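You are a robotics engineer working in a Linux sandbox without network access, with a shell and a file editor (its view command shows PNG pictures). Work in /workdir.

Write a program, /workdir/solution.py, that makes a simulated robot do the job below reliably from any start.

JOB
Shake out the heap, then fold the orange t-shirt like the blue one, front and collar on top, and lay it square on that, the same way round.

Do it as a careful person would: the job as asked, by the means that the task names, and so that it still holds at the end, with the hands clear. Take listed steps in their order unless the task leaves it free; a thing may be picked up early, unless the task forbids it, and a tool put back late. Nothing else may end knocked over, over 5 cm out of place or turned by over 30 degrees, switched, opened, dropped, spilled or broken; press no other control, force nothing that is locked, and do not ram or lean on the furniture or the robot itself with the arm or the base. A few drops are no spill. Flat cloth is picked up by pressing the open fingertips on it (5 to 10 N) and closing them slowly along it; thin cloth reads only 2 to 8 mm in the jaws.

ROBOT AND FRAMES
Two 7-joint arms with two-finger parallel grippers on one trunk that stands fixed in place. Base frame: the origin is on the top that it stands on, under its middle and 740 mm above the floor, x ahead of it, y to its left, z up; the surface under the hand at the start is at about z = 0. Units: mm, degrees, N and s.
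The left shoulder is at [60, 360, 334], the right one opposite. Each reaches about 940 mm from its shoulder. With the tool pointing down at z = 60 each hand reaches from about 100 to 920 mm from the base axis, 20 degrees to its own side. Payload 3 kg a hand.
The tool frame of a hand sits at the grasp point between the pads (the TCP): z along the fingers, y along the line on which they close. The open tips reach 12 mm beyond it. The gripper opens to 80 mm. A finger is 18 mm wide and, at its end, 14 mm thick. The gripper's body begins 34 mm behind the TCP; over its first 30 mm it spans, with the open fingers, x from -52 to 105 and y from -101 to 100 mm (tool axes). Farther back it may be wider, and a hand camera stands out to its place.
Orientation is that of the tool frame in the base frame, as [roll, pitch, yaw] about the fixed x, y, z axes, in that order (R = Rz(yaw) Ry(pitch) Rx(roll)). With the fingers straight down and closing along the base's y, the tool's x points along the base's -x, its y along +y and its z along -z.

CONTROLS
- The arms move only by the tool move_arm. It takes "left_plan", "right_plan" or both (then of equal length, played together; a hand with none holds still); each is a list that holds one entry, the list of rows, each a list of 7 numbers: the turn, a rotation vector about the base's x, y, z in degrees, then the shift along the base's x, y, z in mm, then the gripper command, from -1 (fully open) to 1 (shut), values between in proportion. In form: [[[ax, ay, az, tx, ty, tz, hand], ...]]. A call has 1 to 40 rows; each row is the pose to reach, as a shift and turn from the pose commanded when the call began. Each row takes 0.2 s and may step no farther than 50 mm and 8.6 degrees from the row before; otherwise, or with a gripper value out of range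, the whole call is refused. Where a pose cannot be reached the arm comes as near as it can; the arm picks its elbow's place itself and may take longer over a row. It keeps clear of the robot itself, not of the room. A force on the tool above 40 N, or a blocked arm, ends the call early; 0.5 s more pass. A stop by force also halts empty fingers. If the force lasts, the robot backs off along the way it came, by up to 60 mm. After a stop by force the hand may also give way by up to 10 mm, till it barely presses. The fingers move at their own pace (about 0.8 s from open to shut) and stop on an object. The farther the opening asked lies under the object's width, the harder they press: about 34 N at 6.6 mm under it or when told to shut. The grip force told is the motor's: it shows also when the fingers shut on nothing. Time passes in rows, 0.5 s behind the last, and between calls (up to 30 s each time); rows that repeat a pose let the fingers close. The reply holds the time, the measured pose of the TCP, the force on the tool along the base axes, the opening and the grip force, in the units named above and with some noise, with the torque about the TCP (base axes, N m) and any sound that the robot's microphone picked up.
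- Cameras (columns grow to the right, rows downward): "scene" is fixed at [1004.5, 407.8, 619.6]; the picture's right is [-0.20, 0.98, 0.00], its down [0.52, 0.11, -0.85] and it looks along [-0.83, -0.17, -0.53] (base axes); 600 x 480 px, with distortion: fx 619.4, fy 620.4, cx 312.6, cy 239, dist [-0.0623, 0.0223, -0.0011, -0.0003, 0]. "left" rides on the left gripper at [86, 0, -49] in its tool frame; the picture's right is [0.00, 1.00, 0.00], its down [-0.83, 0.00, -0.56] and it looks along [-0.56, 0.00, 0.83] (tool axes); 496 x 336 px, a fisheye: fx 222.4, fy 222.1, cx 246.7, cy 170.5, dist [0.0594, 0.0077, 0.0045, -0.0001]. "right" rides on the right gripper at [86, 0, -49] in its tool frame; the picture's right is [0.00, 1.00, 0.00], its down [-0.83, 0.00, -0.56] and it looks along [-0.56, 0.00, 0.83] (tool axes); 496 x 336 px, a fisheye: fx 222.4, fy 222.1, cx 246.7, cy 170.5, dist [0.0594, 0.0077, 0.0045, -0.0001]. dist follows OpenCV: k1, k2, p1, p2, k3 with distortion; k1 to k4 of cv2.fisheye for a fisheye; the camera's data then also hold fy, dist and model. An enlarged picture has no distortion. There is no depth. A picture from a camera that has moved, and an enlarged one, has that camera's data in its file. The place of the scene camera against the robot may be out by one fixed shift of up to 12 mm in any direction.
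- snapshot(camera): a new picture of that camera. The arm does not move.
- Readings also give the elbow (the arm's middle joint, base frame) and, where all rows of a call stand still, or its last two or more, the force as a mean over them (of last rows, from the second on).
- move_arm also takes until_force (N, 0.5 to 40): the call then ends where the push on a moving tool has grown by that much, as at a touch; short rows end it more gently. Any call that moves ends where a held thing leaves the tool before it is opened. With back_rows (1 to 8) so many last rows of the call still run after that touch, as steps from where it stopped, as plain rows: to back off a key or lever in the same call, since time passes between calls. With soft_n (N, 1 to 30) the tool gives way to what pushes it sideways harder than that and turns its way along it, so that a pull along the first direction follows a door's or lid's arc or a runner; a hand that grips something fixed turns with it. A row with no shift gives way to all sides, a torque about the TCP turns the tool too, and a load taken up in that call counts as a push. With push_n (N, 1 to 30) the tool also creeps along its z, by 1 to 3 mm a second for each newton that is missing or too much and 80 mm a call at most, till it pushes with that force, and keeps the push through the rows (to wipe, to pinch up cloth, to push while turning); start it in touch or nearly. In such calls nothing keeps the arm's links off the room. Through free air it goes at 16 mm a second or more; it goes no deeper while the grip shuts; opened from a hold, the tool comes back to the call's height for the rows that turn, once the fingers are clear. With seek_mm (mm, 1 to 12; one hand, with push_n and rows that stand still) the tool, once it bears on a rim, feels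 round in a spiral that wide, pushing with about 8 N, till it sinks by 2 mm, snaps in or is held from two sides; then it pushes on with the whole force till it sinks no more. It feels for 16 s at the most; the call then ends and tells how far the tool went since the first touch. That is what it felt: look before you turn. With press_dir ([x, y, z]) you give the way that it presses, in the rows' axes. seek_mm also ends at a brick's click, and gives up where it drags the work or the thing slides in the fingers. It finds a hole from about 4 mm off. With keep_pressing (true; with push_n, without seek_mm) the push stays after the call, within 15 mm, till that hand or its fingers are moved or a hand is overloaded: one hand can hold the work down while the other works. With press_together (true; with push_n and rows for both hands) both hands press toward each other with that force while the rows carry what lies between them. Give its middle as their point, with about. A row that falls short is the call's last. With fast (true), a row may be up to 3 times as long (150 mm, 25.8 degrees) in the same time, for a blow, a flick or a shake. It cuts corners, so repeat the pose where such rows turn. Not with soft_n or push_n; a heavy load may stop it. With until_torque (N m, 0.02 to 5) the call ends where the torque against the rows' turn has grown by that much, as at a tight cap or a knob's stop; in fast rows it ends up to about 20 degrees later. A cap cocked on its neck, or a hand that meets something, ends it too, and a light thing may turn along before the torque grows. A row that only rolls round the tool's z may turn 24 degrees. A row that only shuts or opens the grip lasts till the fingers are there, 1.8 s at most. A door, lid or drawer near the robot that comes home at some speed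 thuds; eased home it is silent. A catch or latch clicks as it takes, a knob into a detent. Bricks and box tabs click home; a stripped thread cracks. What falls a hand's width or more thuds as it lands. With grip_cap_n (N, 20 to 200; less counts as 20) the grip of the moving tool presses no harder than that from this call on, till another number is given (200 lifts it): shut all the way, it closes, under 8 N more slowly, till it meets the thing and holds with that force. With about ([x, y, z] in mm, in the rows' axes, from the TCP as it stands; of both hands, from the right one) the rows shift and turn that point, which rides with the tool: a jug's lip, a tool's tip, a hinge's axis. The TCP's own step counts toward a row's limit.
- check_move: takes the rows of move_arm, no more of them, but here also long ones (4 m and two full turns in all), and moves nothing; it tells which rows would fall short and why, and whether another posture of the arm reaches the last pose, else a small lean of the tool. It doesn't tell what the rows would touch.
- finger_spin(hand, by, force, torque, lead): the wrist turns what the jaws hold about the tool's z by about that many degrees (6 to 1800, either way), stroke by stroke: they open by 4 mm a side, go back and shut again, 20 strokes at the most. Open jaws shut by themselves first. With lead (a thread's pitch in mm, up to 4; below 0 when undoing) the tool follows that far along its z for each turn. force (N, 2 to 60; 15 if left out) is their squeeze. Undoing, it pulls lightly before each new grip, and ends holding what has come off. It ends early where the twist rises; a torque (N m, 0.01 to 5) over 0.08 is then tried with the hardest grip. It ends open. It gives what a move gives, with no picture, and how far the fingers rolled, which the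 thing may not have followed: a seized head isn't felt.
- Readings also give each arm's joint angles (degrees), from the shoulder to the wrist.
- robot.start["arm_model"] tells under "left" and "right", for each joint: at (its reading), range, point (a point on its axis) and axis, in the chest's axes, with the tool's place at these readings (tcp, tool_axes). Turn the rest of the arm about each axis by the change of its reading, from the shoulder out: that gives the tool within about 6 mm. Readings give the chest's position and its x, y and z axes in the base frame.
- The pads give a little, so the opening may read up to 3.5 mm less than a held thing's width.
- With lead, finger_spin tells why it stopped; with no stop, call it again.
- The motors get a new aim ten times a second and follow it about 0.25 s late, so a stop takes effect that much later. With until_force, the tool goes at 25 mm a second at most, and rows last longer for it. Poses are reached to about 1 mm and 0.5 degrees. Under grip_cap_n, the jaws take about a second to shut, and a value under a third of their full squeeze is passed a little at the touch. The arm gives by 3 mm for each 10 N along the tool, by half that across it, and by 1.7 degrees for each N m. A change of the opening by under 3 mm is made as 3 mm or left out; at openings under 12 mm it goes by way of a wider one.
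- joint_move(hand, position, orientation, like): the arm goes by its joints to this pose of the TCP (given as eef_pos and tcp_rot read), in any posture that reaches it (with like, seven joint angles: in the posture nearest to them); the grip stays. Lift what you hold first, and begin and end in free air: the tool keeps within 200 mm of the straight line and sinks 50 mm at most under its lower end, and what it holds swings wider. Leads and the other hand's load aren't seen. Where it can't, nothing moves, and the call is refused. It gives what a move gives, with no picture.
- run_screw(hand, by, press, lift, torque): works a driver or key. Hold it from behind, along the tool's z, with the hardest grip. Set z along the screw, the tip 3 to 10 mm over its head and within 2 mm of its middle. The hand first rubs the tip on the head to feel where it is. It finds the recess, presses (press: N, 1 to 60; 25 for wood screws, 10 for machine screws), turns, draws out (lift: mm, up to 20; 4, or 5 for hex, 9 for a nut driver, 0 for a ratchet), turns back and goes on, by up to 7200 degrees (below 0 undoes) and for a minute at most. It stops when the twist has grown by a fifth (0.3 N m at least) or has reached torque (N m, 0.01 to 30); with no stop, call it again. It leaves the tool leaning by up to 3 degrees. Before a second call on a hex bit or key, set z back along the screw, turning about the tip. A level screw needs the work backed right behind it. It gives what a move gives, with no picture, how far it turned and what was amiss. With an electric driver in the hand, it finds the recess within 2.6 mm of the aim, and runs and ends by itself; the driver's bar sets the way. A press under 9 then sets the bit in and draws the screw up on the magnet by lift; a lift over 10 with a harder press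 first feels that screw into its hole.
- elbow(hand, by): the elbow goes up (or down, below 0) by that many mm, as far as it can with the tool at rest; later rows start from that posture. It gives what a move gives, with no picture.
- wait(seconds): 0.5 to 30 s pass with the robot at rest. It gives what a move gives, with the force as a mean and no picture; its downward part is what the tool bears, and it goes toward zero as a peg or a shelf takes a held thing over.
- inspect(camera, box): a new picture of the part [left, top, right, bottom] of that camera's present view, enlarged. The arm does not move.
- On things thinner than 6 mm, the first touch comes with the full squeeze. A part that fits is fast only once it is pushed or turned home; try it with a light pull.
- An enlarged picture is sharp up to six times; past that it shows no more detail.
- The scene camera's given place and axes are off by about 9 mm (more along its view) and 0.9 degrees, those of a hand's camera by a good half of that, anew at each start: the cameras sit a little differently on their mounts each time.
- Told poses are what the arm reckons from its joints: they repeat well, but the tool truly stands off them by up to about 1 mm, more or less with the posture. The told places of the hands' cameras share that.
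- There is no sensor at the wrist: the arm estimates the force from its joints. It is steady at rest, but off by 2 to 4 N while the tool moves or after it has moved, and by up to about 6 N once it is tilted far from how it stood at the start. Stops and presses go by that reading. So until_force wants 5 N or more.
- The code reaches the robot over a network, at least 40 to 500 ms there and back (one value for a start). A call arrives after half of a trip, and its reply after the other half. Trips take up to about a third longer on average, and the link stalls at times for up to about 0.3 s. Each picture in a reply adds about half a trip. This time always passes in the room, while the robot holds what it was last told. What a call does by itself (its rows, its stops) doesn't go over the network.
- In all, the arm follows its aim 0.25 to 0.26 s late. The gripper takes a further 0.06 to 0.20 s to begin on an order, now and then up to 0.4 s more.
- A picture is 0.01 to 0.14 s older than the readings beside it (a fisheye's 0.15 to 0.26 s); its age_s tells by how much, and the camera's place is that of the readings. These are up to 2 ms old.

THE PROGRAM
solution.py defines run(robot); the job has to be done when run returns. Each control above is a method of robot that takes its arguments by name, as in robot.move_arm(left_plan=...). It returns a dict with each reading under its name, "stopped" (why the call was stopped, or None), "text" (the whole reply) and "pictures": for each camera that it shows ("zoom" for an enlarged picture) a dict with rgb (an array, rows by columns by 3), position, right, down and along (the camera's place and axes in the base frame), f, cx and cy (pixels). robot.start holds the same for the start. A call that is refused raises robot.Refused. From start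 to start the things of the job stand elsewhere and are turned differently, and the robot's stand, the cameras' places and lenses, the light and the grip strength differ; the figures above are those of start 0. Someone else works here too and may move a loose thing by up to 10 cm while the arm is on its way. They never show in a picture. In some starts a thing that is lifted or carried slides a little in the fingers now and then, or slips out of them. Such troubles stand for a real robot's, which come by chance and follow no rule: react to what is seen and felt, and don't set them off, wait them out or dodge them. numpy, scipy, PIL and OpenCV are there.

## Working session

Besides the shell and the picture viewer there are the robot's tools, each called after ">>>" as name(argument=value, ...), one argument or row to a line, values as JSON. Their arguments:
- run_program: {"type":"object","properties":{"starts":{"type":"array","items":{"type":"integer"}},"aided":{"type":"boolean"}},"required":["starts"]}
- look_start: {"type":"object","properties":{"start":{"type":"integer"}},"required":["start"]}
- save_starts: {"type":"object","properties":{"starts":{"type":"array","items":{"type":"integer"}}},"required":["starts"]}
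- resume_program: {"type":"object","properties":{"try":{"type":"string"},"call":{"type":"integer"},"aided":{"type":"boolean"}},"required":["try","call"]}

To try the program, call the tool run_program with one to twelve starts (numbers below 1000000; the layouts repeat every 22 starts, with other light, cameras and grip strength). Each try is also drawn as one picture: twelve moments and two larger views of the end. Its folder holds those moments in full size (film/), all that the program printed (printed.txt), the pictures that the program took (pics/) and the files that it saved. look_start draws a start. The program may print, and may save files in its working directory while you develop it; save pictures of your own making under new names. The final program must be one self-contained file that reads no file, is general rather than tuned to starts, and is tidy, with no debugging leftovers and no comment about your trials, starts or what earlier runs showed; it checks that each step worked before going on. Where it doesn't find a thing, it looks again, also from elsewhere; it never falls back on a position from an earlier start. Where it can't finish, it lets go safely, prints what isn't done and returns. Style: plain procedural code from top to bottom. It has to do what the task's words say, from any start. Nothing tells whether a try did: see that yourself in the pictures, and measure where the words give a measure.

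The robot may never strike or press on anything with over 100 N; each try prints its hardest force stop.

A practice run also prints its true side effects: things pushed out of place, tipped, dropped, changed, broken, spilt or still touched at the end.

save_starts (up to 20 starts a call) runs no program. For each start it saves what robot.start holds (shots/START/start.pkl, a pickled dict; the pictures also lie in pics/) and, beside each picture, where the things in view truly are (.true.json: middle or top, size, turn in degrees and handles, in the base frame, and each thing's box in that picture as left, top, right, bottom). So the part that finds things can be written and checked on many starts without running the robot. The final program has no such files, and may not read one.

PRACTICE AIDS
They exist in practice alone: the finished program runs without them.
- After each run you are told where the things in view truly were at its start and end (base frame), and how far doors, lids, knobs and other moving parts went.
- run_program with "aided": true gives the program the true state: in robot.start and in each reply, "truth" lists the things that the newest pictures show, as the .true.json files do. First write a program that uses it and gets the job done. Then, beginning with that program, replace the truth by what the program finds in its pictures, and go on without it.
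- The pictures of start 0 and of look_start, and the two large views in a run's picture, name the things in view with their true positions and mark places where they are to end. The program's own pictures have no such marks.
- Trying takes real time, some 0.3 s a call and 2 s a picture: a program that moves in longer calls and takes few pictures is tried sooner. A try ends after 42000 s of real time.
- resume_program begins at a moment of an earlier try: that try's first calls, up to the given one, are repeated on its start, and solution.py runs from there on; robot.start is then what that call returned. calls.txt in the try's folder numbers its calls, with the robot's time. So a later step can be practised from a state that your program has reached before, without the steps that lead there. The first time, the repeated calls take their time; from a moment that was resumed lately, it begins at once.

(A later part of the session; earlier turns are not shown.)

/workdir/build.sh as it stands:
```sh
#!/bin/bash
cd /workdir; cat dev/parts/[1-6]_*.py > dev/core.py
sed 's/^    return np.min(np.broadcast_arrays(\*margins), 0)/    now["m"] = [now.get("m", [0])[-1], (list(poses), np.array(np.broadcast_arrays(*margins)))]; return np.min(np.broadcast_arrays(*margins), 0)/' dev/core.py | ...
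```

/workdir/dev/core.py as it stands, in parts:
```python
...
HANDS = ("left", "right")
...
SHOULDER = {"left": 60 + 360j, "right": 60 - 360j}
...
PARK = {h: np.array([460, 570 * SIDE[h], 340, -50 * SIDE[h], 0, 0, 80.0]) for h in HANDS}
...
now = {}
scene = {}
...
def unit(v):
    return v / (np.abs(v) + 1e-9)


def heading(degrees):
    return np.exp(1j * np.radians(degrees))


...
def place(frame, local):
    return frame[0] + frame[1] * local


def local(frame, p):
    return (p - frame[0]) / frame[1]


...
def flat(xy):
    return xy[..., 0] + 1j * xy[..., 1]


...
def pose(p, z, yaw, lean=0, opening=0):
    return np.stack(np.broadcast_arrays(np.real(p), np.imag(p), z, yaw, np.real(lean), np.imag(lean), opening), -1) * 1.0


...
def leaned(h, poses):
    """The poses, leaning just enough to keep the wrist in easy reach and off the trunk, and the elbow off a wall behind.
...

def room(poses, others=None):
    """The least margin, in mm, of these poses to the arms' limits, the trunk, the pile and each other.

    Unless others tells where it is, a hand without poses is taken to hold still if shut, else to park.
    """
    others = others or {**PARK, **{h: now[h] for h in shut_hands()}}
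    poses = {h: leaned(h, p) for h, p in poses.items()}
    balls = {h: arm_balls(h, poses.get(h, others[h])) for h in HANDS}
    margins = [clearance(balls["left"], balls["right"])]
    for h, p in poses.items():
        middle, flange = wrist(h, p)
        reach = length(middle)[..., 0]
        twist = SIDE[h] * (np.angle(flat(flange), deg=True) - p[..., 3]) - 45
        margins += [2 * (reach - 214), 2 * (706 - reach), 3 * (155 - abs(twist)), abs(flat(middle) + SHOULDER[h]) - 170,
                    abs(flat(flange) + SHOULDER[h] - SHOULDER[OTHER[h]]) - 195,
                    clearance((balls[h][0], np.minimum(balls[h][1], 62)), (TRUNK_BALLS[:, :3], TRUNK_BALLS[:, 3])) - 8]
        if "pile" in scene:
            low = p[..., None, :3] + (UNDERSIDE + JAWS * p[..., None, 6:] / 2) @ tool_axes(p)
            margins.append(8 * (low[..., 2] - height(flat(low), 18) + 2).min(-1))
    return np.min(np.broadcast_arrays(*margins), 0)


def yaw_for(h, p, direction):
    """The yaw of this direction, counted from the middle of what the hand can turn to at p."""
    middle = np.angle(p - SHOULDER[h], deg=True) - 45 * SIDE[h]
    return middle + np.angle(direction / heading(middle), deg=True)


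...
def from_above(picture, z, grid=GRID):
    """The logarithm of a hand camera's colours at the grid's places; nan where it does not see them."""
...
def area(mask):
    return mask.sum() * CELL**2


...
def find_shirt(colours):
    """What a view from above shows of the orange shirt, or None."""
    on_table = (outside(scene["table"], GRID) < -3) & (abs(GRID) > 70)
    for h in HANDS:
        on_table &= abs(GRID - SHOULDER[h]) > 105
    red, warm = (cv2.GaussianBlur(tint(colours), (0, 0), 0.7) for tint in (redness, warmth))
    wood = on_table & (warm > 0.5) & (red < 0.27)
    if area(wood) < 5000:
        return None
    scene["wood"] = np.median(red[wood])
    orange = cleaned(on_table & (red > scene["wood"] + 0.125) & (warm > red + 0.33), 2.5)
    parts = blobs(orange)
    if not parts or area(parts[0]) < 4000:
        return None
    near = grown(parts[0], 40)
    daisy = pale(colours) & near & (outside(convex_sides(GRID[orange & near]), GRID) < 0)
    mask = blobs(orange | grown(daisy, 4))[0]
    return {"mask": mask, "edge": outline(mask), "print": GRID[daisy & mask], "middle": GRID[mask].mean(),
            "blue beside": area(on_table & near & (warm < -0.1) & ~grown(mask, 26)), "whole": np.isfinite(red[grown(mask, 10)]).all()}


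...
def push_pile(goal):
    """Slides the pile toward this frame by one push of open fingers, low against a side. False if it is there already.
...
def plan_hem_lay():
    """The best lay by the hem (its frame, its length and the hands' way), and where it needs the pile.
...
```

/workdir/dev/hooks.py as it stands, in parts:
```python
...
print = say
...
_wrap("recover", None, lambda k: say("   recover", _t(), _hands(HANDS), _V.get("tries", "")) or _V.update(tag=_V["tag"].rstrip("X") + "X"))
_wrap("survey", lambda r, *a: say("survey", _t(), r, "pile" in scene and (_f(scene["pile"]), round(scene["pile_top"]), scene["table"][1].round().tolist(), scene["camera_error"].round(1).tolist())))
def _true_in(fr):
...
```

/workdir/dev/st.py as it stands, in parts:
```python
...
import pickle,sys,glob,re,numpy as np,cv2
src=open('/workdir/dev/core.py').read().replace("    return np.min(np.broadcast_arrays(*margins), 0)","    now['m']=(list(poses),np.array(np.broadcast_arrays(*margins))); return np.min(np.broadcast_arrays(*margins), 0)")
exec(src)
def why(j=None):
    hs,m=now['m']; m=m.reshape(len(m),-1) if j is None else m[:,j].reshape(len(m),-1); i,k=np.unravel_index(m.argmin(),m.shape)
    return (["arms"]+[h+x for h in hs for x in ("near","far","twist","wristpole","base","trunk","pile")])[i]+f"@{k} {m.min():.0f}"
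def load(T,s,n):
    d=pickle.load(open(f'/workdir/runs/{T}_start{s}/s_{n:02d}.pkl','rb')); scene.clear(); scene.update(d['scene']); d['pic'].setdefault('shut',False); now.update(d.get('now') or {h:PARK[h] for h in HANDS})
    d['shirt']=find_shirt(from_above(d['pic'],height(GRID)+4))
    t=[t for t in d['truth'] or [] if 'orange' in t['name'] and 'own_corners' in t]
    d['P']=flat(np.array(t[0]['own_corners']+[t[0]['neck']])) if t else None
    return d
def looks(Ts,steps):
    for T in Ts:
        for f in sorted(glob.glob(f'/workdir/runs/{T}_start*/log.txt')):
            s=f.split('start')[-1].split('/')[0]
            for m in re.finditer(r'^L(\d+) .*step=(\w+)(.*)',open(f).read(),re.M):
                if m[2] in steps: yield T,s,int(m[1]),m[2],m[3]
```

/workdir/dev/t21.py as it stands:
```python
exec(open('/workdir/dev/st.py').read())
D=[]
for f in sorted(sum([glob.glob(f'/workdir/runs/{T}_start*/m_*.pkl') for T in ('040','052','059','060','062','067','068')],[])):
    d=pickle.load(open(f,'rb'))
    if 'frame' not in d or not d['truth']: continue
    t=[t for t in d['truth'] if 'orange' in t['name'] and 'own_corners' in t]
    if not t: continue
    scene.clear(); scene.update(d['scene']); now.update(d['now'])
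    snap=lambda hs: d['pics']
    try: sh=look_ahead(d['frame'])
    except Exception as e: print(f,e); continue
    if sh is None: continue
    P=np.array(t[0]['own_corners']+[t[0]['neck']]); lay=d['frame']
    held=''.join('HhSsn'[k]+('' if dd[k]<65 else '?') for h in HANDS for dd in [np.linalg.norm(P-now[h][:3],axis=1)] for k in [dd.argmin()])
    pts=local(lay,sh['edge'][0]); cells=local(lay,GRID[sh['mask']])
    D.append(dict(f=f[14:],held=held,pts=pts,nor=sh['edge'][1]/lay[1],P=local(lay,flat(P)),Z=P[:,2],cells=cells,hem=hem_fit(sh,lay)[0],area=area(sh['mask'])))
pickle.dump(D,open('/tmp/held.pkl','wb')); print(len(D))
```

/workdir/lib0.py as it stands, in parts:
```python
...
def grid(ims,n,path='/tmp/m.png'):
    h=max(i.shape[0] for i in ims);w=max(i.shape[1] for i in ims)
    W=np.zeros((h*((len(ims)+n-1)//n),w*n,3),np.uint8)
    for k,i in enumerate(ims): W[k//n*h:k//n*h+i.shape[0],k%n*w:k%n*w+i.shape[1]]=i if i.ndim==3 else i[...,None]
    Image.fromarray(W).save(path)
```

```bash
cd /workdir && for d in runs/06[278]_*; do grep -E "^   top|folded (OK|NO)" $d/log.txt | awk -v s=${d##*start} '!(/folded/ && p){print s, $0} {p=/folded/}' | cut -c1-110; done; cat > /tmp/e.py <<'EOF'
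import pickle,numpy as np
D=pickle.load(open('/tmp/held.pkl','rb'))
D=[d for d in D if d['f'][:3]>='052']
print('SS',sorted((round(d['hem'],2),round(d['area']/1000)) for d in D if d['held'].lower()=='ss')[:25])
print('other',sorted((round(d['hem'],2),round(d['area']/1000),d['held']) for d in D if d['held'].lower()!='ss')[-12:])
EOF
python3 /tmp/e.py | sed 's/np.float64//g'
```

```text
1210    top (23,2)@1 True [[156, 201, 189], [188, 210, 189]]
1210    top (19,1)@-0 True [[181, 201, 183], [160, 160, 165]]
1212    top (13,-2)@-2 True [[154, 221, 206], [154, 193, 207]]
1212    folded NO size (191,183) fill 0.79 jut [11, 12, 4, 7] at (-27,-1)@-15 51
1213    top (16,-6)@-1 True [[200, 202, 187], [174, 197, 179]]
1213    top (26,6)@-0 True [[143, 176, 183], [160, 185, 180]]
1213    folded NO size (136,172) fill 0.86 jut [5, 4, 4, 8] at (-15,-22)@-18 56
1214    top (30,7)@1 True [[147, 187, 180], [125, 147, 167]]
1214    folded NO size (181,181) fill 0.83 jut [9, 4, 0, 14] at (-2,-11)@6 21
1215    top (22,-0)@-2 True [[180, 171, 162], [204, 200, 189]]
1215    folded OK size (211,160) fill 0.87 jut [4, 8, 3, 12] at (-16,10)@5 24
1217    top (12,-9)@-3 True [[163, 207, 191], [175, 204, 186]]
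1217    folded NO size (202,272) fill 0.81 jut [7, 34, 2, 12] at (3,11)@-86 184
1218    top (22,3)@-1 True [[140, 177, 185], [150, 179, 194]]
1218    folded NO size (210,211) fill 0.83 jut [6, 13, 5, 4] at (5,9)@-8 22
1219    top (23,10)@-0 True [[135, 153, 187], [203, 194, 184]]
1219    folded NO size (200,208) fill 0.84 jut [9, 18, 0, 8] at (8,2)@1 10
1220    top (2,6)@-0 True [[179, 181, 182], [154, 175, 163]]
1220    folded NO size (180,166) fill 0.82 jut [5, 8, 4, 20] at (-36,34)@1 37
1222    top (21,6)@0 True [[158, 189, 177], [206, 199, 187]]
1223    top (16,-2)@-1 True [[185, 206, 186], [167, 187, 175]]
1223    folded NO size (240,162) fill 0.82 jut [10, 5, 23, 9] at (-28,4)@19 61
1232    top (24,-4)@-3 True [[136, 154, 173], [171, 167, 156]]
1232    folded OK size (208,181) fill 0.85 jut [4, 13, 1, 7] at (-3,8)@-1 8
1234    top (-1,15)@2 True [[169, 214, 196], [152, 211, 201]]
1234    folded OK size (193,174) fill 0.89 jut [7, 6, 3, 6] at (-12,-6)@-3 17
1236    top (12,-9)@-2 True [[149, 194, 196], [147, 189, 177]]
1236    folded OK size (187,175) fill 0.89 jut [8, 5, 4, 2] at (-14,16)@9 31
1245    top (17,-9)@-3 True [[178, 204, 183], [153, 180, 171]]
1245    folded OK size (206,186) fill 0.88 jut [7, 2, 3, 7] at (-5,-2)@5 13
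1248    top (8,-18)@-3 True [[118, 152, 173], [182, 176, 157]]
1248    top (14,-6)@-3 True [[162, 186, 163], [172, 165, 156]]
1248    folded NO size (201,194) fill 0.83 jut [6, 13, 3, 12] at (4,-1)@3 8
1257    top (1,8)@0 True [[162, 164, 170], [174, 197, 179]]
1257    folded NO size (204,176) fill 0.76 jut [17, 11, 13, 8] at (-2,2)@-4 9
1259    top (-28,-49)@-11 False [[0, 0, 163], [0, 0, 22]]
1261    top (7,10)@2 True [[160, 180, 166], [142, 156, 161]]
1261    folded NO size (196,187) fill 0.85 jut [8, 16, 5, 3] at (11,2)@-9 24
1262    top (20,-11)@-2 True [[125, 149, 168], [177, 184, 173]]
1262    top (-61,-27)@-8 False [[134, 138, 142], [92, 95, 95]]
1262    top (15,-11)@-2 True [[141, 165, 185], [177, 169, 157]]
1263    top (19,-4)@-1 True [[163, 186, 172], [178, 204, 179]]
1263    folded OK size (190,179) fill 0.85 jut [9, 10, 2, 10] at (-11,3)@2 15
1264    top (12,-13)@-2 True [[161, 218, 213], [162, 214, 212]]
1264    folded NO size (207,192) fill 0.82 jut [18, 11, 4, 6] at (-19,8)@2 21
1266    top (24,-7)@-1 True [[183, 180, 159], [137, 162, 177]]
1268    top (22,16)@2 True [[167, 212, 197], [139, 141, 151]]
1268    top (14,-15)@-2 True [[160, 183, 188], [169, 184, 184]]
1271    top (14,7)@1 True [[166, 187, 170], [127, 170, 171]]
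1271    folded NO size (203,171) fill 0.87 jut [21, 3, 4, 5] at (-16,-14)@-12 35
SS [((0.45), 7), ((0.51), 24), ((0.71), 32), ((0.75), 29), ((0.75), 32), ((0.77), 31), ((0.77), 31), ((0.78), 30), ((0.8), 34), ((0.81), 37), ((0.84), 32), ((0.85), 27), ((0.86), 29), ((0.87), 34), ((0.87), 35), ((0.9), 31), ((0.91), 32), ((0.91), 33), ((0.92), 36), ((0.93), 29), ((0.93), 30), ((0.93), 32), ((0.93), 33), ((0.93), 36), ((0.94), 28)]
other [((0.72), 31, 'SH'), ((0.73), 23, 'hs'), ((0.73), 26, 'SH'), ((0.73), 28, 'SH'), ((0.73), 31, 'SH'), ((0.73), 43, 'Sn?'), ((0.75), 22, 'SH'), ((0.75), 36, 'hS'), ((0.79), 21, 'nh'), ((0.8), 18, 'SH'), ((0.81), 20, 'nh'), ((0.84), 42, 'Hs')]
```

```bash
cd /workdir; grep -E "survey|pushed|pile \(|blue at|broken" runs/068_start1255/log.txt runs/068_start1271/log.txt runs/068_start1264/log.txt runs/067_start1234/log.txt| cut -c10-260; time python3 dev/t7.py | cut -c1-200
```

```text
start1255/log.txt:survey t=21 c=15 (383.9182795698925-398.1263440860215j) ('(186,-560)@148', 41, [371.0, 257.0, 406.0, 697.0], [[2.2, -1.3, 0.5, -0.1, -0.0, 0.5], [1.4, -3.5, 9.4, 0.2, 0.2, 0.1]])
start1255/log.txt:   pile (185,-563)@147 []
start1255/log.txt:   blue at (181,-566) [58.0]
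start1255/log.txt:   pile (261,-448)@147 [([259.0, -447.0, 30.0], 57.0), ([250.0, -450.0, 10.0], 55.0)]
start1255/log.txt:   pushed t=137 c=66 goal (492,-277)@147 thought (261,-448)@147 l[460, 570, 340, -50, 0, 0] op 33.9 r[335, -494, 442, -30, 25, -12] op 79.8
start1255/log.txt:   pile (259,-441)@147 []
start1255/log.txt:L6 t=142 c=69 real=773 step=pushed mid (228,-23) area 58 print 0 whole True held []
start1255/log.txt:step broken off: no room to push the pile
start1255/log.txt:L7 t=146 c=72 real=777 step=pushedX mid (228,-23) area 58 print 0 whole True held []
start1255/log.txt:step broken off: no room to push the pile
start1255/log.txt:L8 t=149 c=75 real=781 step=pushedX mid (228,-23) area 58 print 0 whole True held []
start1255/log.txt:step broken off: no room to push the pile
start1255/log.txt:L9 t=153 c=78 real=784 step=pushedX mid (228,-23) area 58 print 0 whole True held []
start1255/log.txt:   blue at (259,-447) [57.0]
start1271/log.txt:survey t=18 c=15 (530.9060322037972-339.09516943042536j) ('(364,-533)@136', 38, [515.0, 257.0, 257.0, 795.0], [[4.7, -0.2, 5.7, -0.9, 0.0, 0.2], [2.1, 1.8, -2.7, -0.2, -0.2, -0.0]])
start1271/log.txt:   pile (365,-535)@136 []
start1271/log.txt:   blue at (363,-539) [47.0]
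start1271/log.txt:   pile (480,-384)@137 [([479.0, -385.0, 30.0], 47.0), ([472.0, -383.0, 10.0], 44.0)]
start1271/log.txt:   pushed t=128 c=66 goal (559,-207)@136 thought (480,-384)@137 l[460, 571, 340, -50, 0, 0] op 34.4 r[510, -332, 442, 45, 15, 15] op 80.1
start1271/log.txt:   pile (478,-379)@136 []
start1271/log.txt:L6 t=132 c=69 real=829 step=pushed mid (366,-16) area 61 print 0 whole True held []
start1271/log.txt:   pile (584,-230)@137 [([582.0, -231.0, 30.0], 46.0), ([575.0, -228.0, 10.0], 44.0)]
start1271/log.txt:   pushed t=149 c=76 goal (559,-207)@136 thought (584,-230)@137 l[460, 571, 340, -50, 0, 0] op 34.4 r[621, -180, 443, 45, 16, 16] op 80.1
start1271/log.txt:   pile (580,-227)@136 []
start1271/log.txt:L7 t=152 c=79 real=850 step=pushed mid (366,-15) area 61 print 0 whole True held []
start1271/log.txt:   pile (583,-230)@136 [([582.0, -231.0, 30.0], 46.0), ([575.0, -228.0, 10.0], 44.0)]
start1271/log.txt:   blue at (583,-233) [44.0]
start1264/log.txt:survey t=22 c=15 (362.70059121621625+431.1143369932433j) ('(581,299)@-96', 40, [728.0, 547.0, 70.0, 706.0], [[6.8, 8.3, -3.1, 0.6, -0.5, -0.6], [0.5, -3.2, 1.7, -0.2, -0.5, -0.0]])
start1264/log.txt:   pile (579,302)@-96 []
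start1264/log.txt:   pile (551,187)@-119 [([552.0, 185.0, 30.0], 151.0), ([554.0, 185.0, 10.0], 149.0)]
start1264/log.txt:   pushed t=51 c=26 goal (548,177)@-118 thought (551,187)@-119 l[602, 208, 442, 30, 19, 11] op 80.0 r[460, -570, 340, 50, 0, 0] op 80.0
start1264/log.txt:   pile (550,190)@-120 []
start1264/log.txt:L2 t=55 c=29 real=58 step=pushed mid (362,429) area 26 print 800 whole True held []
start1264/log.txt:   blue at (552,185) [151.0]
start1264/log.txt:   pile (548,184)@-120 []
start1264/log.txt:   pile (551,187)@-119 [([552.0, 185.0, 30.0], 151.0), ([554.0, 185.0, 10.0], 149.0)]
start1234/log.txt:survey t=22 c=15 (550.2964169381107-366.57600434310535j) ('(313,-495)@133', 39, [515.0, 257.0, 257.0, 797.0], [[-1.7, 5.6, -9.5, 0.2, 0.0, -0.3], [3.2, -0.6, -2.3, -0.2, 0.1, -0.1]])
start1234/log.txt:   pile (315,-496)@134 []
start1234/log.txt:   blue at (311,-499) [44.0]
start1234/log.txt:   pile (435,-344)@131 [([433.0, -345.0, 30.0], 41.0), ([423.0, -344.0, 10.0], 41.0)]
start1234/log.txt:   pushed t=164 c=67 goal (559,-207)@134 thought (435,-344)@131 l[460, 570, 340, -50, 0, 0] op 33.8 r[469, -296, 443, 45, 15, 15] op 80.0
start1234/log.txt:   pile (433,-341)@130 []
start1234/log.txt:L6 t=169 c=70 real=720 step=pushed mid (369,-27) area 58 print 0 whole True held []
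start1234/log.txt:   pile (567,-210)@128 [([566.0, -210.0, 30.0], 38.0), ([557.0, -207.0, 10.0], 38.0)]
start1234/log.txt:   pushed t=190 c=77 goal (559,-207)@130 thought (567,-210)@128 l[460, 570, 340, -50, 0, 0] op 33.8 r[602, -164, 442, 45, 15, 16] op 80.0
start1234/log.txt:   pile (564,-207)@128 []
start1234/log.txt:L7 t=194 c=80 real=749 step=pushed mid (368,-26) area 58 print 0 whole True held []
start1234/log.txt:   blue at (566,-210) [38.0]
start1234/log.txt:   pushed t=487 c=194 goal (315,-496)@134 thought (440,-351)@134 l[460, 571, 340, -50, 0, 0] op 30.4 r[547, -249, 140, 44, 16, 15] op 79.8
start1234/log.txt:   pile (440,-351)@134 [([432.0, -335.0, 30.0], 46.0)]
start1234/log.txt:   blue at (432,-335) [46.0]
start1234/log.txt:L16 t=489 c=197 real=2035 step=pushed mid (446,-334) area 30 print 4044 whole True held []
start1234/log.txt:   pushed t=504 c=202 goal (315,-496)@134 thought (315,-496)@134 l[460, 571, 340, -50, 0, 0] op 30.4 r[422, -394, 140, 44, 16, 15] op 79.8
start1234/log.txt:   pile (315,-496)@134 [([321.0, -495.0, 30.0], 45.0)]
start1234/log.txt:   blue at (321,-495) [45.0]
start1234/log.txt:L17 t=507 c=205 real=2093 step=pushed mid (335,-494) area 30 print 3931 whole True held []
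0 (534-1j) -134  -> (534-1j) -134  neck (525+15j) 0 355 cost 160 ON hem 18.0 20.0 22.0 waist 49 flip 33.0 l-180/12r0/0:21 r180/12l0/0:23 0.4s 0.1s
1 (186-559j) 148 r-122/22/0 r-122/34/6 r-122/34/12 -> (468-262j) 148 r58/22/0 r58/34/0 neck (466-266j) -45 355 cost 345 ON hem 5.0 5.0 7.0 waist 29 flip 40.0 r135/0l-45/0:12 r-45/20l-45/0:8 0.4s 0.4s
2 (313-495j) 133 r43/14/10 r43/14/18 -> (559-207j) 133 r43/22/0 r43/22/0 neck (527+142j) 23 370 cost 55  hem 17.0 17.0 17.0 waist 40 flip 34.0 l22/20r22/0:22 l-158/0r22/0:12 0.4s 0.2s
3 (393+16j) -119 r-29/14/0 -> (474-11j) -119 r-29/22/0 neck (465+0j) 0 355 cost 732 ON hem -7.0 4.0 11.0 waist 49 flip 28.0 l0/20r0/0:0 r0/20l0/0:0 0.4s 1.3s
4 (626+109j) -140  -> (626+109j) -140  neck (616+104j) 15 400 cost 69 ON hem 27.0 27.0 27.0 waist 49 flip 42.0 l-165/12r15/0:27 l-165/12r15/0:27 0.4s 0.2s
5 (513-10j) -142  -> (513-10j) -142  neck (510+0j) 0 400 cost 125 ON hem 17.0 22.0 22.0 waist 49 flip 56.0 l0/20r0/0:25 r0/20l0/0:25 0.4s 0.1s
6 (512-5j) -124 l-124/22/0 -> (589+117j) -124 l56/22/0 neck (571+132j) 23 385 cost 180 ON hem 22.0 27.0 27.0 waist 49 flip 34.0 l-158/12r22/0:27 l-158/12r22/0:27 0.4s 0.2s
7 (431+0j) -137 r43/14/0 l-137/22/0 -> (520+55j) -137 l43/22/0 neck (522+52j) 7 400 cost 120 ON hem 16.0 19.0 22.0 waist 49 flip 41.0 l8/20r8/0:22 r8/20l-172/0:26 0.4s 0.2s
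8 (543+169j) -129 l-129/22/0 -> (558+197j) -129 l51/22/0 neck (531+200j) 30 400 cost 115 ON hem 20.0 27.0 27.0 waist 35 flip 38.0 l-150/12r30/0:21 l-150/12r30/0:27 0.4s 0.2s
9 (420+41j) -153 l-153/22/2 -> (522+122j) -153 l27/22/0 neck (513+136j) 23 355 cost 227 ON hem 17.0 17.0 17.0 waist 35 flip 45.0 l22/20r22/0:26 l-158/0r22/0:10 0.4s 0.2s
10 (581+296j) -96 l84/22/0 -> (542+169j) -118 l-118/22/0 neck (546-200j) -30 400 cost 143  hem 25.0 27.0 27.0 waist 40 flip 34.0 r150/0l-30/0:12 r150/0l-30/0:11 0.4s 0.1s
11 (602+98j) -129  -> (602+98j) -129  neck (585+108j) 23 400 cost 117 ON hem 22.0 24.0 27.0 waist 49 flip 36.0 l-158/12r22/0:27 l-158/12r22/0:27 0.4s 0.2s
12 (415+56j) -127 l-127/22/0 -> (512+142j) -127 l53/22/0 neck (498+136j) 23 355 cost 146 ON hem 9.0 12.0 13.0 waist 33 flip 38.0 l22/20r22/0:19 l-158/12r22/0:27 0.4s 0.2s
14 (488-22j) -135 l-135/22/0 -> (551+39j) -135 l45/22/0 neck (537+37j) 7 400 cost 105 ON hem 22.0 22.0 22.0 waist 49 flip 41.0 l-172/12r8/0:25 r8/20l-172/0:27 0.4s 0.2s
15 (463+74j) -138 l-138/22/0 -> (535+169j) -138 l42/22/0 neck (507+177j) 30 355 cost 134 ON hem 22.0 17.0 23.0 waist 34 flip 35.0 l30/20r30/0:24 l-150/12r30/0:27 0.4s 0.2s
17 (365-537j) 136 r46/14/0 r46/14/0 -> (569-217j) 136 r46/22/0 r46/22/0 neck (537+147j) 30 355 cost 46  hem 20.0 18.0 17.0 waist 49 flip 34.0 l-150/12r30/0:23 l-150/0r30/0:17 0.4s 0.1s
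19 (525-6j) -131 l-131/22/0 -> (572+75j) -131 l49/22/0 neck (556+89j) 15 400 cost 103 ON hem 22.0 22.0 22.0 waist 49 flip 36.0 l-165/12r15/0:25 l-165/12r15/0:27 0.4s 0.2s
real	0m20.074s
user	0m18.946s
sys	0m1.302s
```

View /tmp/m.png

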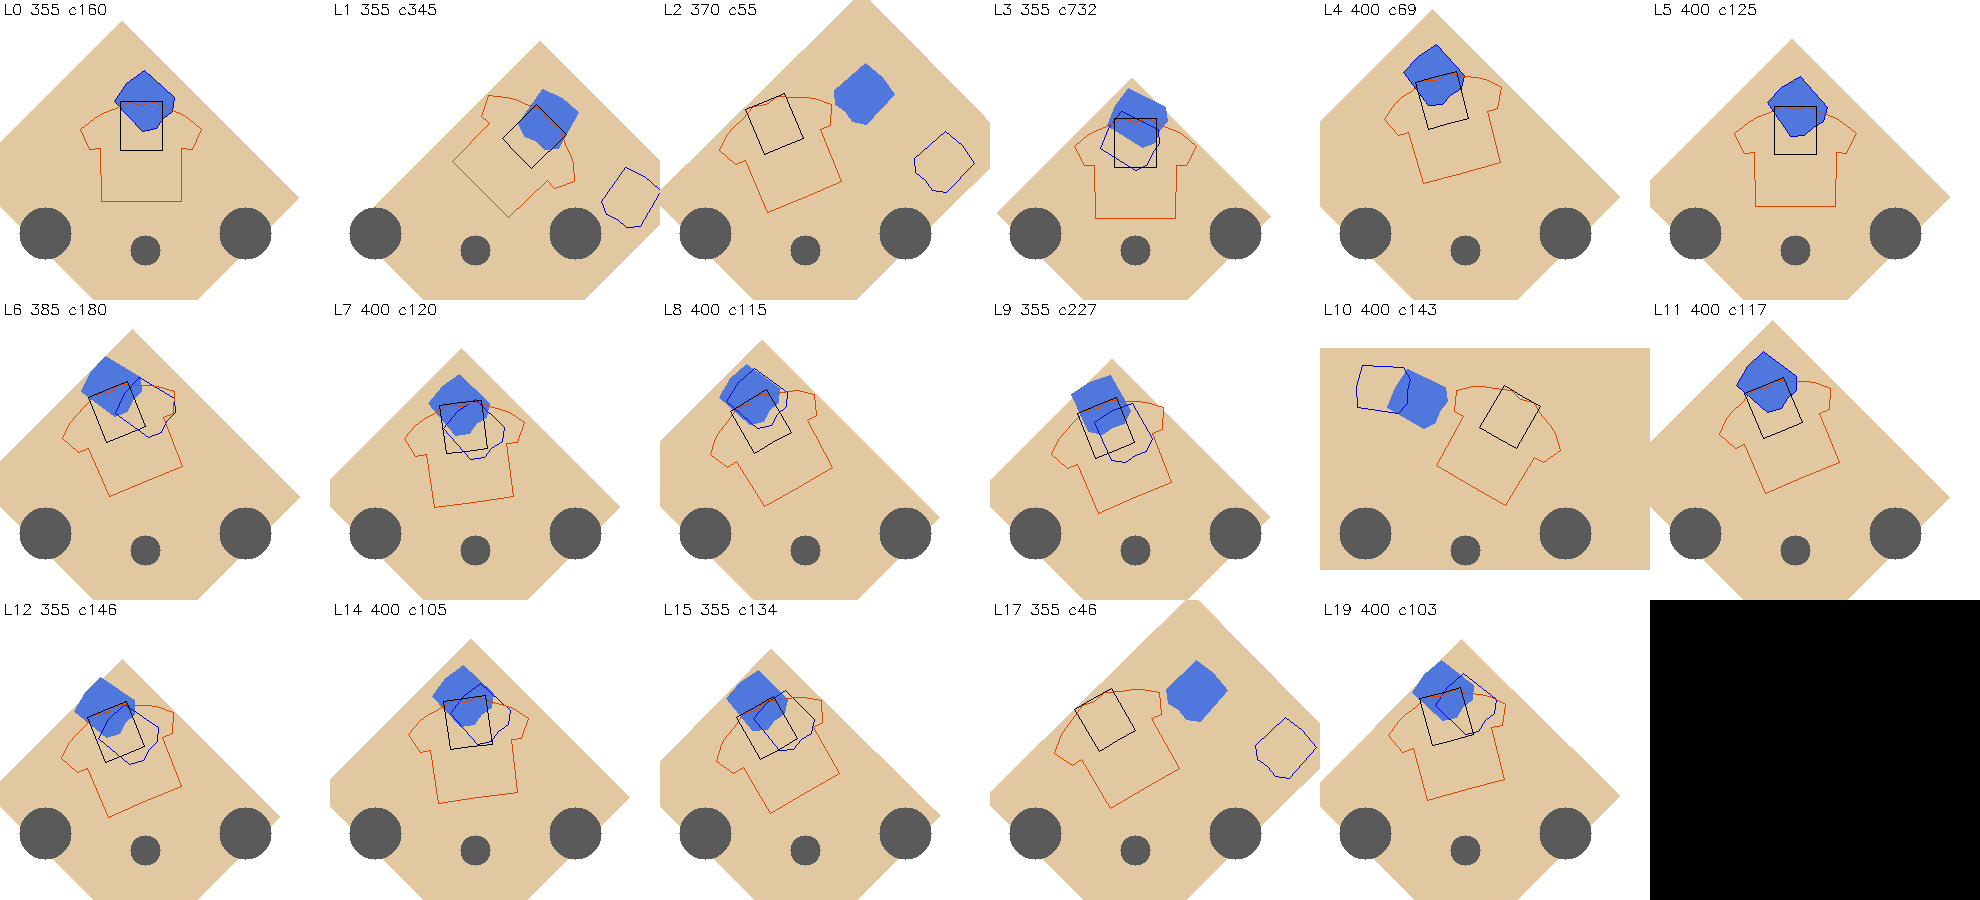

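```bash
cd /workdir && cat > /tmp/p.py <<'EOF'
import sys; sys.path.insert(0,'/workdir/dev'); from ed import *
sub('2_','def room(poses, others=None):','def room(poses, others=None, mind_pile=True):')
sub('2_','if "pile" in scene:','if mind_pile and "pile" in scene:')
EOF
python3 /tmp/p.py; ./build.sh; sed -n 1,60p dev/kin.py; cat > /tmp/e.py <<'EOF'
exec(open('/workdir/dev/st.py').read())
load('068',1255,6); now.update({h:PARK[h].copy() for h in HANDS})
s=np.arange(-25,380,40); back=-heading(58)
for drift in (0,1):
  p=186-560j+heading(58)*(s-103)+drift*heading(-32)*np.clip(s/5,0,45)
  print(abs(p-SHOULDER['right']).round())
  for facing,leans in((1,(22,34,45,55)),(-1,(14,))):
    for lean in leans:
      for sd in (0,10,20):
        w=pose(p,20,yaw_for('right',p[4]+20*back,facing*back),lean*back+sd*heading(-32),80)
        print(drift,facing,lean,sd,room({'right':w},None,False).round().astype(int),why())
EOF
python3 /tmp/e.py
```

```text
1419 dev/core.py
import numpy as np, pickle
from scipy.spatial.transform import Rotation as Rot
AM=pickle.load(open('/workdir/shots/0/start.pkl','rb'))['arm_model']
def rodr(a,t):
    K=np.array([[0,-a[2],a[1]],[a[2],0,-a[0]],[-a[1],a[0],0]]); return np.eye(3)+np.sin(t)*K+(1-np.cos(t))*K@K
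def fk(h,q):
    m=AM[h]; R=np.eye(3); p=np.array([0,0,334.]); P=[];A=[]
    for j in range(7):
        a=np.array(m['axis'][j]);a=a/np.linalg.norm(a); c=np.array(m['point'][j])
        P.append(R@c+p);A.append(R@a)
        r=rodr(a,np.radians(q[j]-m['at'][j])); p=p+R@(c-r@c); R=R@r
    return R@np.array(m['tcp'])+p, R@np.array(m['tool_axes']).T, np.array(P), np.array(A)
def ik(h,x,R,q,it=30):
    q=np.array(q,float); rg=np.array(AM[h]['range']); mid=rg.mean(1); half=(rg[:,1]-rg[:,0])/2
    for k in range(it):
        t,M,P,A=fk(h,q)
        e=np.r_[(x-t)/300,Rot.from_matrix(R@M.T).as_rotvec()]
        J=np.vstack([np.cross(A,t-P).T/300,A.T])
        s=(q-mid)/half
        w=np.where(np.abs(s)>.995,.02,1)
        Jw=J*w; Ji=Jw.T@np.linalg.inv(Jw@Jw.T+1e-4*np.eye(6))
        g=-.15*s**5*3; g[6]=0; g[2]-=.05*s[2]
        g=g*(k<it-4)
        d=w*(Ji@e)+(np.eye(7)-np.linalg.pinv(J,1e-2)@J)@g
        d=d/max(1,np.abs(d).max()/.3)
        q=np.clip(q+np.degrees(d),rg[:,0],rg[:,1])
    t,M,P,A=fk(h,q)
    return q,np.linalg.norm(x-t),np.degrees(Rot.from_matrix(R@M.T).magnitude()),np.min(np.minimum(q-rg[:,0],rg[:,1]-q))
HB=np.array([[0,y,z,r] for y in (-70,-35,0,35,70) for z,r in((-68,36),)]+[[86,0,-52,27],[50,0,-70,20],[0,0,-120,50],[0,0,-165,52],[0,0,-207,58],[0,0,-245,52],[0,0,-15,12],[0,30,-15,20],[0,-30,-15,20]],float)
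def spheres(h,q):
    t,M,P,A=fk(h,q)
    s=[np.c_[t+HB[:,:3]@M.T,HB[:,3]]]
    for a,b,r in((P[3],P[4],66),(P[1],P[2],68)):
        s.append(np.c_[a+(b-a)*np.linspace(0,1,7)[:,None],np.full(7,r)])
    s.append([[*P[0][:2],z,78] for z in (60,150,240)])
    return np.vstack(s)
def gap(a,b): return (np.linalg.norm(a[:,None,:3]-b[None,:,:3],axis=2)-a[:,None,3]-b[None,:,3]).min()
POLE=np.array([[0,0,z,55 if z<130 else 25] for z in range(30,900,30)],float)
[314. 286. 261. 240. 224. 215. 213. 218. 231. 249. 272.]
0 1 22 0 [184 123  67  16 -27 -60 -82 -93 -67 -47 -69] rightnear@7 -93
0 1 22 10 [214 169 115  67  25  -8 -30 -44 -18 -34 -35] rightnear@7 -44
0 1 22 20 [202 190 172 127  88  57  35  23  19  29   6] righttwist@10 6
0 1 34 0 [236 198 137  80  30 -13 -45 -65 -71 -56 -49] rightnear@8 -71
0 1 34 10 [224 214 183 129  80  39   7 -15 -38 -11 -36] rightnear@8 -38
0 1 34 20 [213 202 190 177 139 100  69  47  36  36  27] righttwist@10 27
0 1 45 0 [240 234 208 148  93  44   3 -26 -42 -44 -36] rightnear@9 -44
0 1 45 10 [231 222 212 193 140  93  53  24   5  -1 -15] righttwist@10 -15
0 1 45 20 [221 211 201 188 174 150 112  83  64  55  45] righttwist@10 45
0 1 55 0 [240 239 230 213 155 103  58  22  -3 -14 -10] rightnear@9 -14
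0 1 55 10 [236 228 219 207 194 148 104  69  43  30  29] rightnear@10 29
0 1 55 20 [227 218 208 197 183 168 150 124  99  84  59] righttwist@10 59
0 -1 14 0 [137  79  27 -19 -55 -81 -95 -81 -46   3  30] rightnear@6 -95
0 -1 14 10 [181 126  76  32  -4 -30 -45 -30   5  28  28] rightnear@6 -45
0 -1 14 20 [196 181 134  94  60  35  20  28  28  36  61] rightnear@6 20
[314. 288. 270. 257. 250. 250. 256. 262. 273. 288. 308.]
1 1 22 0 [184 127  81  42  13  -5 -12 -21  -4 -24 -11] righttwist@9 -24
1 1 22 10 [214 173 130  95  69  51  45  38  37  30   8] righttwist@10 8
1 1 22 20 [202 189 173 156 133 116  95  75  54  33  13] righttwist@10 13
1 1 34 0 [236 201 150 104  67  39  22   7   0  -4 -10] righttwist@10 -10
1 1 34 10 [224 213 197 155 120  94  78  62  52  53  30] righttwist@10 30
1 1 34 20 [213 202 187 171 153 134 114  94  74  53  32] righttwist@10 32
1 1 45 0 [240 233 220 170 127  92  66  43  27  24 -10] righttwist@10 -10
1 1 45 10 [231 221 208 193 176 144 120  96  79  71  47] righttwist@10 47
1 1 45 20 [221 211 197 183 166 148 129 110  90  69  47] righttwist@10 47
1 1 55 0 [240 238 226 212 187 147 116  86  64  53  10] righttwist@10 10
1 1 55 10 [236 227 215 201 185 168 148 129 107  85  61] righttwist@10 61
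1 1 55 20 [227 217 205 191 175 158 140 121 102  81  60] righttwist@10 60
1 -1 14 0 [137  83  42   9 -14 -25 -25 -10  21  29  30] rightnear@6 -25
1 -1 14 10 [181 130  92  62  41  31  31  30  36  52  77] rightnear@7 30
1 -1 14 20 [196 185 152 125 107  98  99  98 103 116 138] rightnear@7 98
```

```bash
cd /workdir && sed -n 55,68p runs/068_start1255/calls.txt | cut -c1-250; cat > /tmp/e.py <<'EOF'
exec(open('/workdir/dev/st.py').read())
load('068',1255,5)
follow_pile=view_of=lambda *a,**k: None
now['dice']=np.random.default_rng(0); now['reply']={'stopped':None}
def go(ways,*a,**k):
    for h,w in ways.items(): print(h,leaned(h,np.array(w,ndmin=2)).round().tolist()); now[h]=np.array(w,ndmin=2)[-1]
travel=go
g=plan_hem_lay()[1]; print(g,scene['pile']); push_pile(g); print(scene['pile'])
EOF
python3 /tmp/e.py; ls runs/068_start1255/pics | head -30
```

```text
55 114.0 s joint_move
56 116.7 s joint_move
57 118.0 s wait
58 118.3 s snapshot
59 122.7 s joint_move
60 126.8 s joint_move
61 128.7 s move_arm
62 132.8 s move_arm
63 134.4 s move_arm
64 136.8 s joint_move
65 138.1 s wait
66 138.4 s snapshot
67 142.0 s joint_move
68 143.3 s wait
(np.complex128(491.62950903902254-276.62950903902254j), np.complex128(-0.8421467868257082+0.5392483559911287j)) (np.complex128(185.1597106338734-563.4559372362362j), np.complex128(-0.8421467868257082+0.5392483559911287j))
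right [[111.0, -680.0, 140.0, -123.0, -12.0, -19.0, 80.0]]
right [[116.0, -671.0, 40.0, -123.0, -12.0, -19.0, 80.0]]
right [[116.0, -671.0, 20.0, -123.0, -12.0, -19.0, 80.0], [130.0, -650.0, 20.0, -123.0, -12.0, -19.0, 80.0], [162.0, -617.0, 20.0, -123.0, -12.0, -19.0, 80.0], [194.0, -584.0, 20.0, -123.0, -12.0, -19.0, 80.0], [226.0, -551.0, 20.0, -123.0, -12.0, -19.0, 80.0]]
right [[212.0, -572.0, 20.0, -123.0, -12.0, -19.0, 80.0], [201.0, -589.0, 140.0, -123.0, -10.0, -19.0, 80.0]]
(np.complex128(281.1239435380691-463.881995461586j), np.complex128(-0.8421467868257082+0.5392483559911287j))
000_left.json
000_left.png
000_right.json
000_right.png
000_scene.json
000_scene.png
005_left.json
005_left.png
006_right.json
006_right.png
011_left.json
011_left.png
012_right.json
012_right.png
018_left.json
018_left.png
019_right.json
019_right.png
024_right.json
024_right.png
038_left.json
038_left.png
050_left.json
050_left.png
051_right.json
051_right.png
066_left.json
066_left.png
067_right.json
067_right.png
```

```bash
cd /workdir && grep -B6 -A12 "broken" runs/068_start1268/log.txt | cut -c1-330; grep -h "pinch" runs/06[78]_*/log.txt | grep " l\[.* r\[" | grep -E "op [4-9]\.[0-9] r" | cut -c1-130 | tail -32
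```

```text
L17 t=518 c=214 real=2659 step=sleeve mid (378,36) area 56 print 0 whole True held []
   widths [[100, 98, 70, 76, 78, 79, 81, 79, 79, 79, 77], [87, 81, 76, 68, 71, 73, 73, 73, 75, 77, 77]] [[[-362, -7, 24], [-371, 25, 18], [-106, 15, 43], [-90, -31, 62], [-14, 11, 45], [-177, 3, 22]]]
   pinch t=554 c=227 l[219, 81, 16, -85, 0, 0] op 3.2 r[231, -42, 15, 95, 0, 0] op 4.1 [z17.8 F7 [z18.4 F8 [z18.5 F3 STOP [z17.9 F8 [z18.6 F4 STOP [z18.0 F8 [z16.4 F4 [z16.3 F4
   release t=557 c=228 l[523, 108, 79, -85, -1, 10] op 2.9 r[535, -18, 79, 95, 1, -10] op 4.1
L18 t=565 c=233 real=2934 step=half mid (470,45) area 29 print 0 whole True held []
   widths [[105, 96, 88, 83, 0, 0, 0, 0, 0, 0, 0], [86, 81, 76, 76, 0, 0, 0, 0, 0, 0, 0]] [[[4, 4, 50], [-2, 30, 57], [-95, 16, 36], [-77, -29, 52], [-6, 14, 43], [-91, 5, 38]]]
step broken off: stopped in row 2 (left hand): the arm was blocked (arm near the other arm); the commanded pose is now the measured one
   recover t=578 c=236 l[390, 109, 136, -83, -7, 12] op 46.1 r[409, -31, 137, 97, -4, -13] op 45.6 []
time limit
end t=579 c=237 real=2943
   pinch t=256 c=122 l[396, 85, 18, -93, -5, 13] op 4.6 r[388, -48, 18, 87, -7, -10] op 4.2 [z21.4 F0 [z18.6 F-0 [z21.3 F1 [z18.3 
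   pinch t=286 c=115 l[355, 151, 15, -78, 0, 0] op 4.8 r[405, -93, 14, 102, 0, 0] op 4.2 [z16.1 F4 [z16.1 F2 [z15.3 F-0 [z15.0 F5
   pinch t=405 c=160 l[189, 49, 16, -58, 0, 0] op 4.4 r[255, -56, 15, 122, 0, 0] op 2.3 [z16.7 F4 [z16.5 F4 [z16.6 F5 [z16.8 F2
   pinch t=448 c=177 l[351, 157, 18, -57, -10, 5] op 8.2 r[427, 42, 18, 123, 0, -12] op 7.0 [z21.2 F-0 [z19.3 F6 [z21.3 F-0 [z19.4
   pinch t=265 c=124 l[476, 140, 17, -77, -8, 8] op 6.7 r[508, 5, 17, 103, -4, -11] op 8.1 [z21.0 F2 [z19.1 F4 [z20.6 F2 [z18.9 F6
   pinch t=268 c=124 l[434, 91, 17, -91, -6, 6] op 6.8 r[433, -47, 18, 89, -6, -10] op 6.3 [z20.9 F1 [z19.1 F6 [z21.4 F2 [z19.4 F5
   pinch t=334 c=150 l[567, -79, 16, -168, 0, 0] op 4.4 r[317, -110, 15, 12, 0, 0] op 2.8 [z17.0 F3 [z16.7 F2 [z16.0 F0 [z15.2 F1
   pinch t=365 c=164 l[270, 63, 15, -78, 0, 0] op 4.1 r[297, -60, 15, 102, 0, 0] op 3.6 [z16.4 F4 [z16.7 F4 [z16.5 F4 [z16.8 F3
   pinch t=400 c=180 l[451, 114, 17, -75, -8, 8] op 6.4 r[487, -20, 17, 105, -3, -11] op 3.7 [z20.8 F1 [z17.8 F5 [z21.7 F1 [z18.8 
   pinch t=244 c=105 l[400, 152, 17, 0, 20, 0] op 4.6 r[155, 138, 16, 0, 16, 0] op 3.4 [z17.7 F0 [z17.3 F1 [z17.0 F1 [z16.6 F2
   pinch t=360 c=147 l[352, 75, 18, -94, -5, 16] op 6.1 r[343, -49, 18, 86, -7, -16] op 7.2 [z21.5 F1 [z19.0 F4 [z21.7 F1 [z18.6 F
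   pinch t=247 c=110 l[171, 77, 16, -80, 0, 0] op 4.3 r[193, -52, 16, 100, 0, 0] op 3.0 [z16.7 F3 [z17.0 F2 [z16.8 F6 [z16.7 F5
   pinch t=292 c=129 l[354, 103, 17, -78, -8, 9] op 6.9 r[382, -32, 16, 102, -3, -14] op 3.6 [z20.9 F1 [z18.8 F4 [z22.5 F6 [z19.0 
   pinch t=429 c=176 l[375, 106, 15, -100, 0, 0] op 4.1 r[335, -123, 15, 80, 0, 0] op 3.5 [z16.1 F1 [z15.3 F-0 [z16.2 F5 [z16.3 F4
   pinch t=306 c=132 l[368, 127, 17, -70, -8, 4] op 5.2 r[412, 4, 17, 110, -2, -11] op 6.7 [z20.2 F-0 [z17.5 F0 [z20.9 F0 [z18.8 F
   pinch t=261 c=106 l[296, 52, 16, -122, 0, 0] op 5.0 r[225, -60, 15, 58, 0, 0] op 3.7 [z17.2 F6 [z17.7 F7 [z16.2 F3 [z16.5 F3
   pinch t=305 c=123 l[482, -70, 17, -120, 0, 12] op 7.3 r[414, -190, 18, 60, -12, -8] op 7.3 [z20.9 F1 [z19.3 F8 [z21.1 F-0 [z19.
   pinch t=165 c=75 l[362, 154, 14, -88, 0, 0] op 4.1 r[373, -104, 15, 92, 0, 0] op 3.5 [z15.5 F1 [z15.4 F1 [z16.3 F0 [z16.0 F-0
   pinch t=210 c=102 l[414, 236, 15, -149, 0, 0] op 5.9 r[209, 65, 15, 31, 5, 3] op 2.5 [z16.6 F3 [z16.6 F4 [z16.3 F1 [z15.7 F1
   pinch t=301 c=145 l[414, 131, 17, -55, -11, 5] op 7.3 r[493, 18, 17, 125, 1, -12] op 7.8 [z20.6 F1 [z18.9 F6 [z20.5 F2 [z19.1 F
```

```bash
cd /workdir && cat > dev/t22.py <<'EOF'
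exec(open('/workdir/dev/st.py').read())
sys.path.insert(0,'/workdir'); from lib0 import grid
IM=[]
for T,s,n,step,rest in looks(sys.argv[1].split(','),('folded','pushed')):
    d=load(T,s,n)
    if scene['lay'][0]!='folded': continue
    pile=scene['pile']; z=scene['pile_top']+18
    sh=find_shirt(from_above(d['pic'],z))
    p,nr=local(pile,sh['edge'][0]),sh['edge'][1]/pile[1]
    long=np.roll(p,-5)-np.roll(p,5)
    a1=np.angle((nr**4).mean(),deg=True)/4; a2=np.angle((unit(long)**4).mean(),deg=True)/4
    q,m=p/heading(a2),nr/heading(a2); D=1j**np.arange(4)
    med=np.array([np.median((q/k).real[(m/k).real>.7]) for k in D]); mx=np.array([(q/k).real.max() for k in D]); mp=np.array([(p/k).real.max() for k in D])
    t=[t for t in d['truth'] or [] if 'orange' in t['name']]
    pr=local(pile,sh['print'].mean())/heading(a2)-1j*(med[1]-med[3])/2 if len(sh['print']) else 0
    print(s,n,step[:4],f'{a1:.0f} {a2:.0f} sq{abs((unit(long)**4).mean()):.2f}',med.round().astype(int),(mx-med).round().astype(int),mp.round().astype(int),f"fill {area(sh['mask'])/(med[0]+med[2])/(med[1]+med[3]):.2f}",np.round(pr),round(len(sh['print'])*6.25),round(sh['blue beside']),t and np.round(local(pile,flat(np.array(t[0]['corners'])))).tolist() if step=='folded' else '')
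    if step=='folded':
        g=place(pile,(140-np.arange(280))[:,None]+1j*(125-np.arange(250))); im=np.clip(np.exp(np.nan_to_num(from_above(d['pic'],z,g)))*1.3,0,255).astype('u1')
        cv2.rectangle(im,(35,40),(215,240),(255,255,255),1); IM.append(cv2.putText(im,f'{s}:{n}',(3,14),0,.5,(255,255,255),1))
grid(IM,5)
EOF
python3 dev/t22.py 067,068
```

```text
1232 10 fold 7 4 sq0.51 [ 96  87 106  73] [ 8  7  4 14] [101  99 108  84] fill 1.00 (-37-1j) 3775 0 [(-98+62j), (-91-73j), (103-55j), (80+98j)]
1234 15 fold -5 -4 sq0.58 [ 80  75 106  89] [7 6 3 6] [ 86  81 112  97] fill 0.99 (-57+5j) 4056 0 [(-104-78j), (60-91j), (80+70j), (-94+70j)]
1234 16 push -2 -1 sq0.59 [101  65  87  97] [9 8 3 6] [109  71  91 104] fill 1.00 (-36+5j) 4044 0 
1234 17 push -3 -2 sq0.58 [ 78  63 108  98] [ 7 10  4  4] [ 83  71 113 103] fill 1.00 (-60+7j) 3931 0 
1236 10 fold 10 9 sq0.54 [ 76 101 102  67] [9 5 4 3] [ 86 112 106  83] fill 0.97 (-49+2j) 3544 0 [(-104+67j), (-86-81j), (77-55j), (53+110j)]
1245 10 fold 4 3 sq0.55 [ 92  88 105  88] [9 4 2 7] [104  95 107  93] fill 0.98 (-36-6j) 4412 0 [(-93-81j), (88-83j), (68+95j), (-101+73j)]
1248 15 fold 2 2 sq0.46 [100  83  94  86] [ 6 14  3 12] [108  99  96  96] fill 0.98 (-26+9j) 3850 0 [(-86-75j), (81-92j), (80+95j), (-90+66j)]
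1257 12 fold -3 -1 sq0.32 [87 81 92 75] [16 10 18 10] [102  91 111  85] fill 0.99 (-44-12j) 4888 0 [(-99+62j), (-91-66j), (106-32j), (66+86j)]
1257 13 push 7 6 sq0.46 [ 75  82 122  70] [10  5  4 16] [ 89  88 125  85] fill 0.99 (-60-9j) 3738 112 
1257 14 push -1 3 sq0.45 [ 87  98 109  55] [ 8  3  5 17] [ 96 102 113  71] fill 0.99 (-48-7j) 4794 0 
1261 10 fold -5 -3 sq0.46 [103  82  85  85] [11 11  8 10] [116  89  95  97] fill 0.99 (-14+4j) 4106 0 [(-86-72j), (110-78j), (110+77j), (-77+60j)]
1263 11 fold 4 3 sq0.50 [ 78  85 105  76] [ 8 10  2 11] [ 89  96 106  85] fill 0.99 (-57-1j) 3681 0 [(-102+59j), (-95-70j), (69-76j), (69+81j)]
1263 12 push -0 0 sq0.50 [ 77  84 105  73] [ 6 10  3 14] [ 84  94 108  87] fill 1.01 (-60-3j) 3675 0 
1264 10 fold 5 5 sq0.49 [ 73  93 117  81] [11 12  5 12] [ 88 106 124  87] fill 0.99 (-81+2j) 4400 0 [(-95-86j), (81-87j), (63+98j), (-116+67j)]
1271 12 fold -14 -16 sq0.60 [ 71  66 108 101] [16  9  7  3] [ 99  85 129 105] fill 1.01 (-75+7j) 3862 0 [(-130-66j), (45-99j), (96+45j), (-81+85j)]
```

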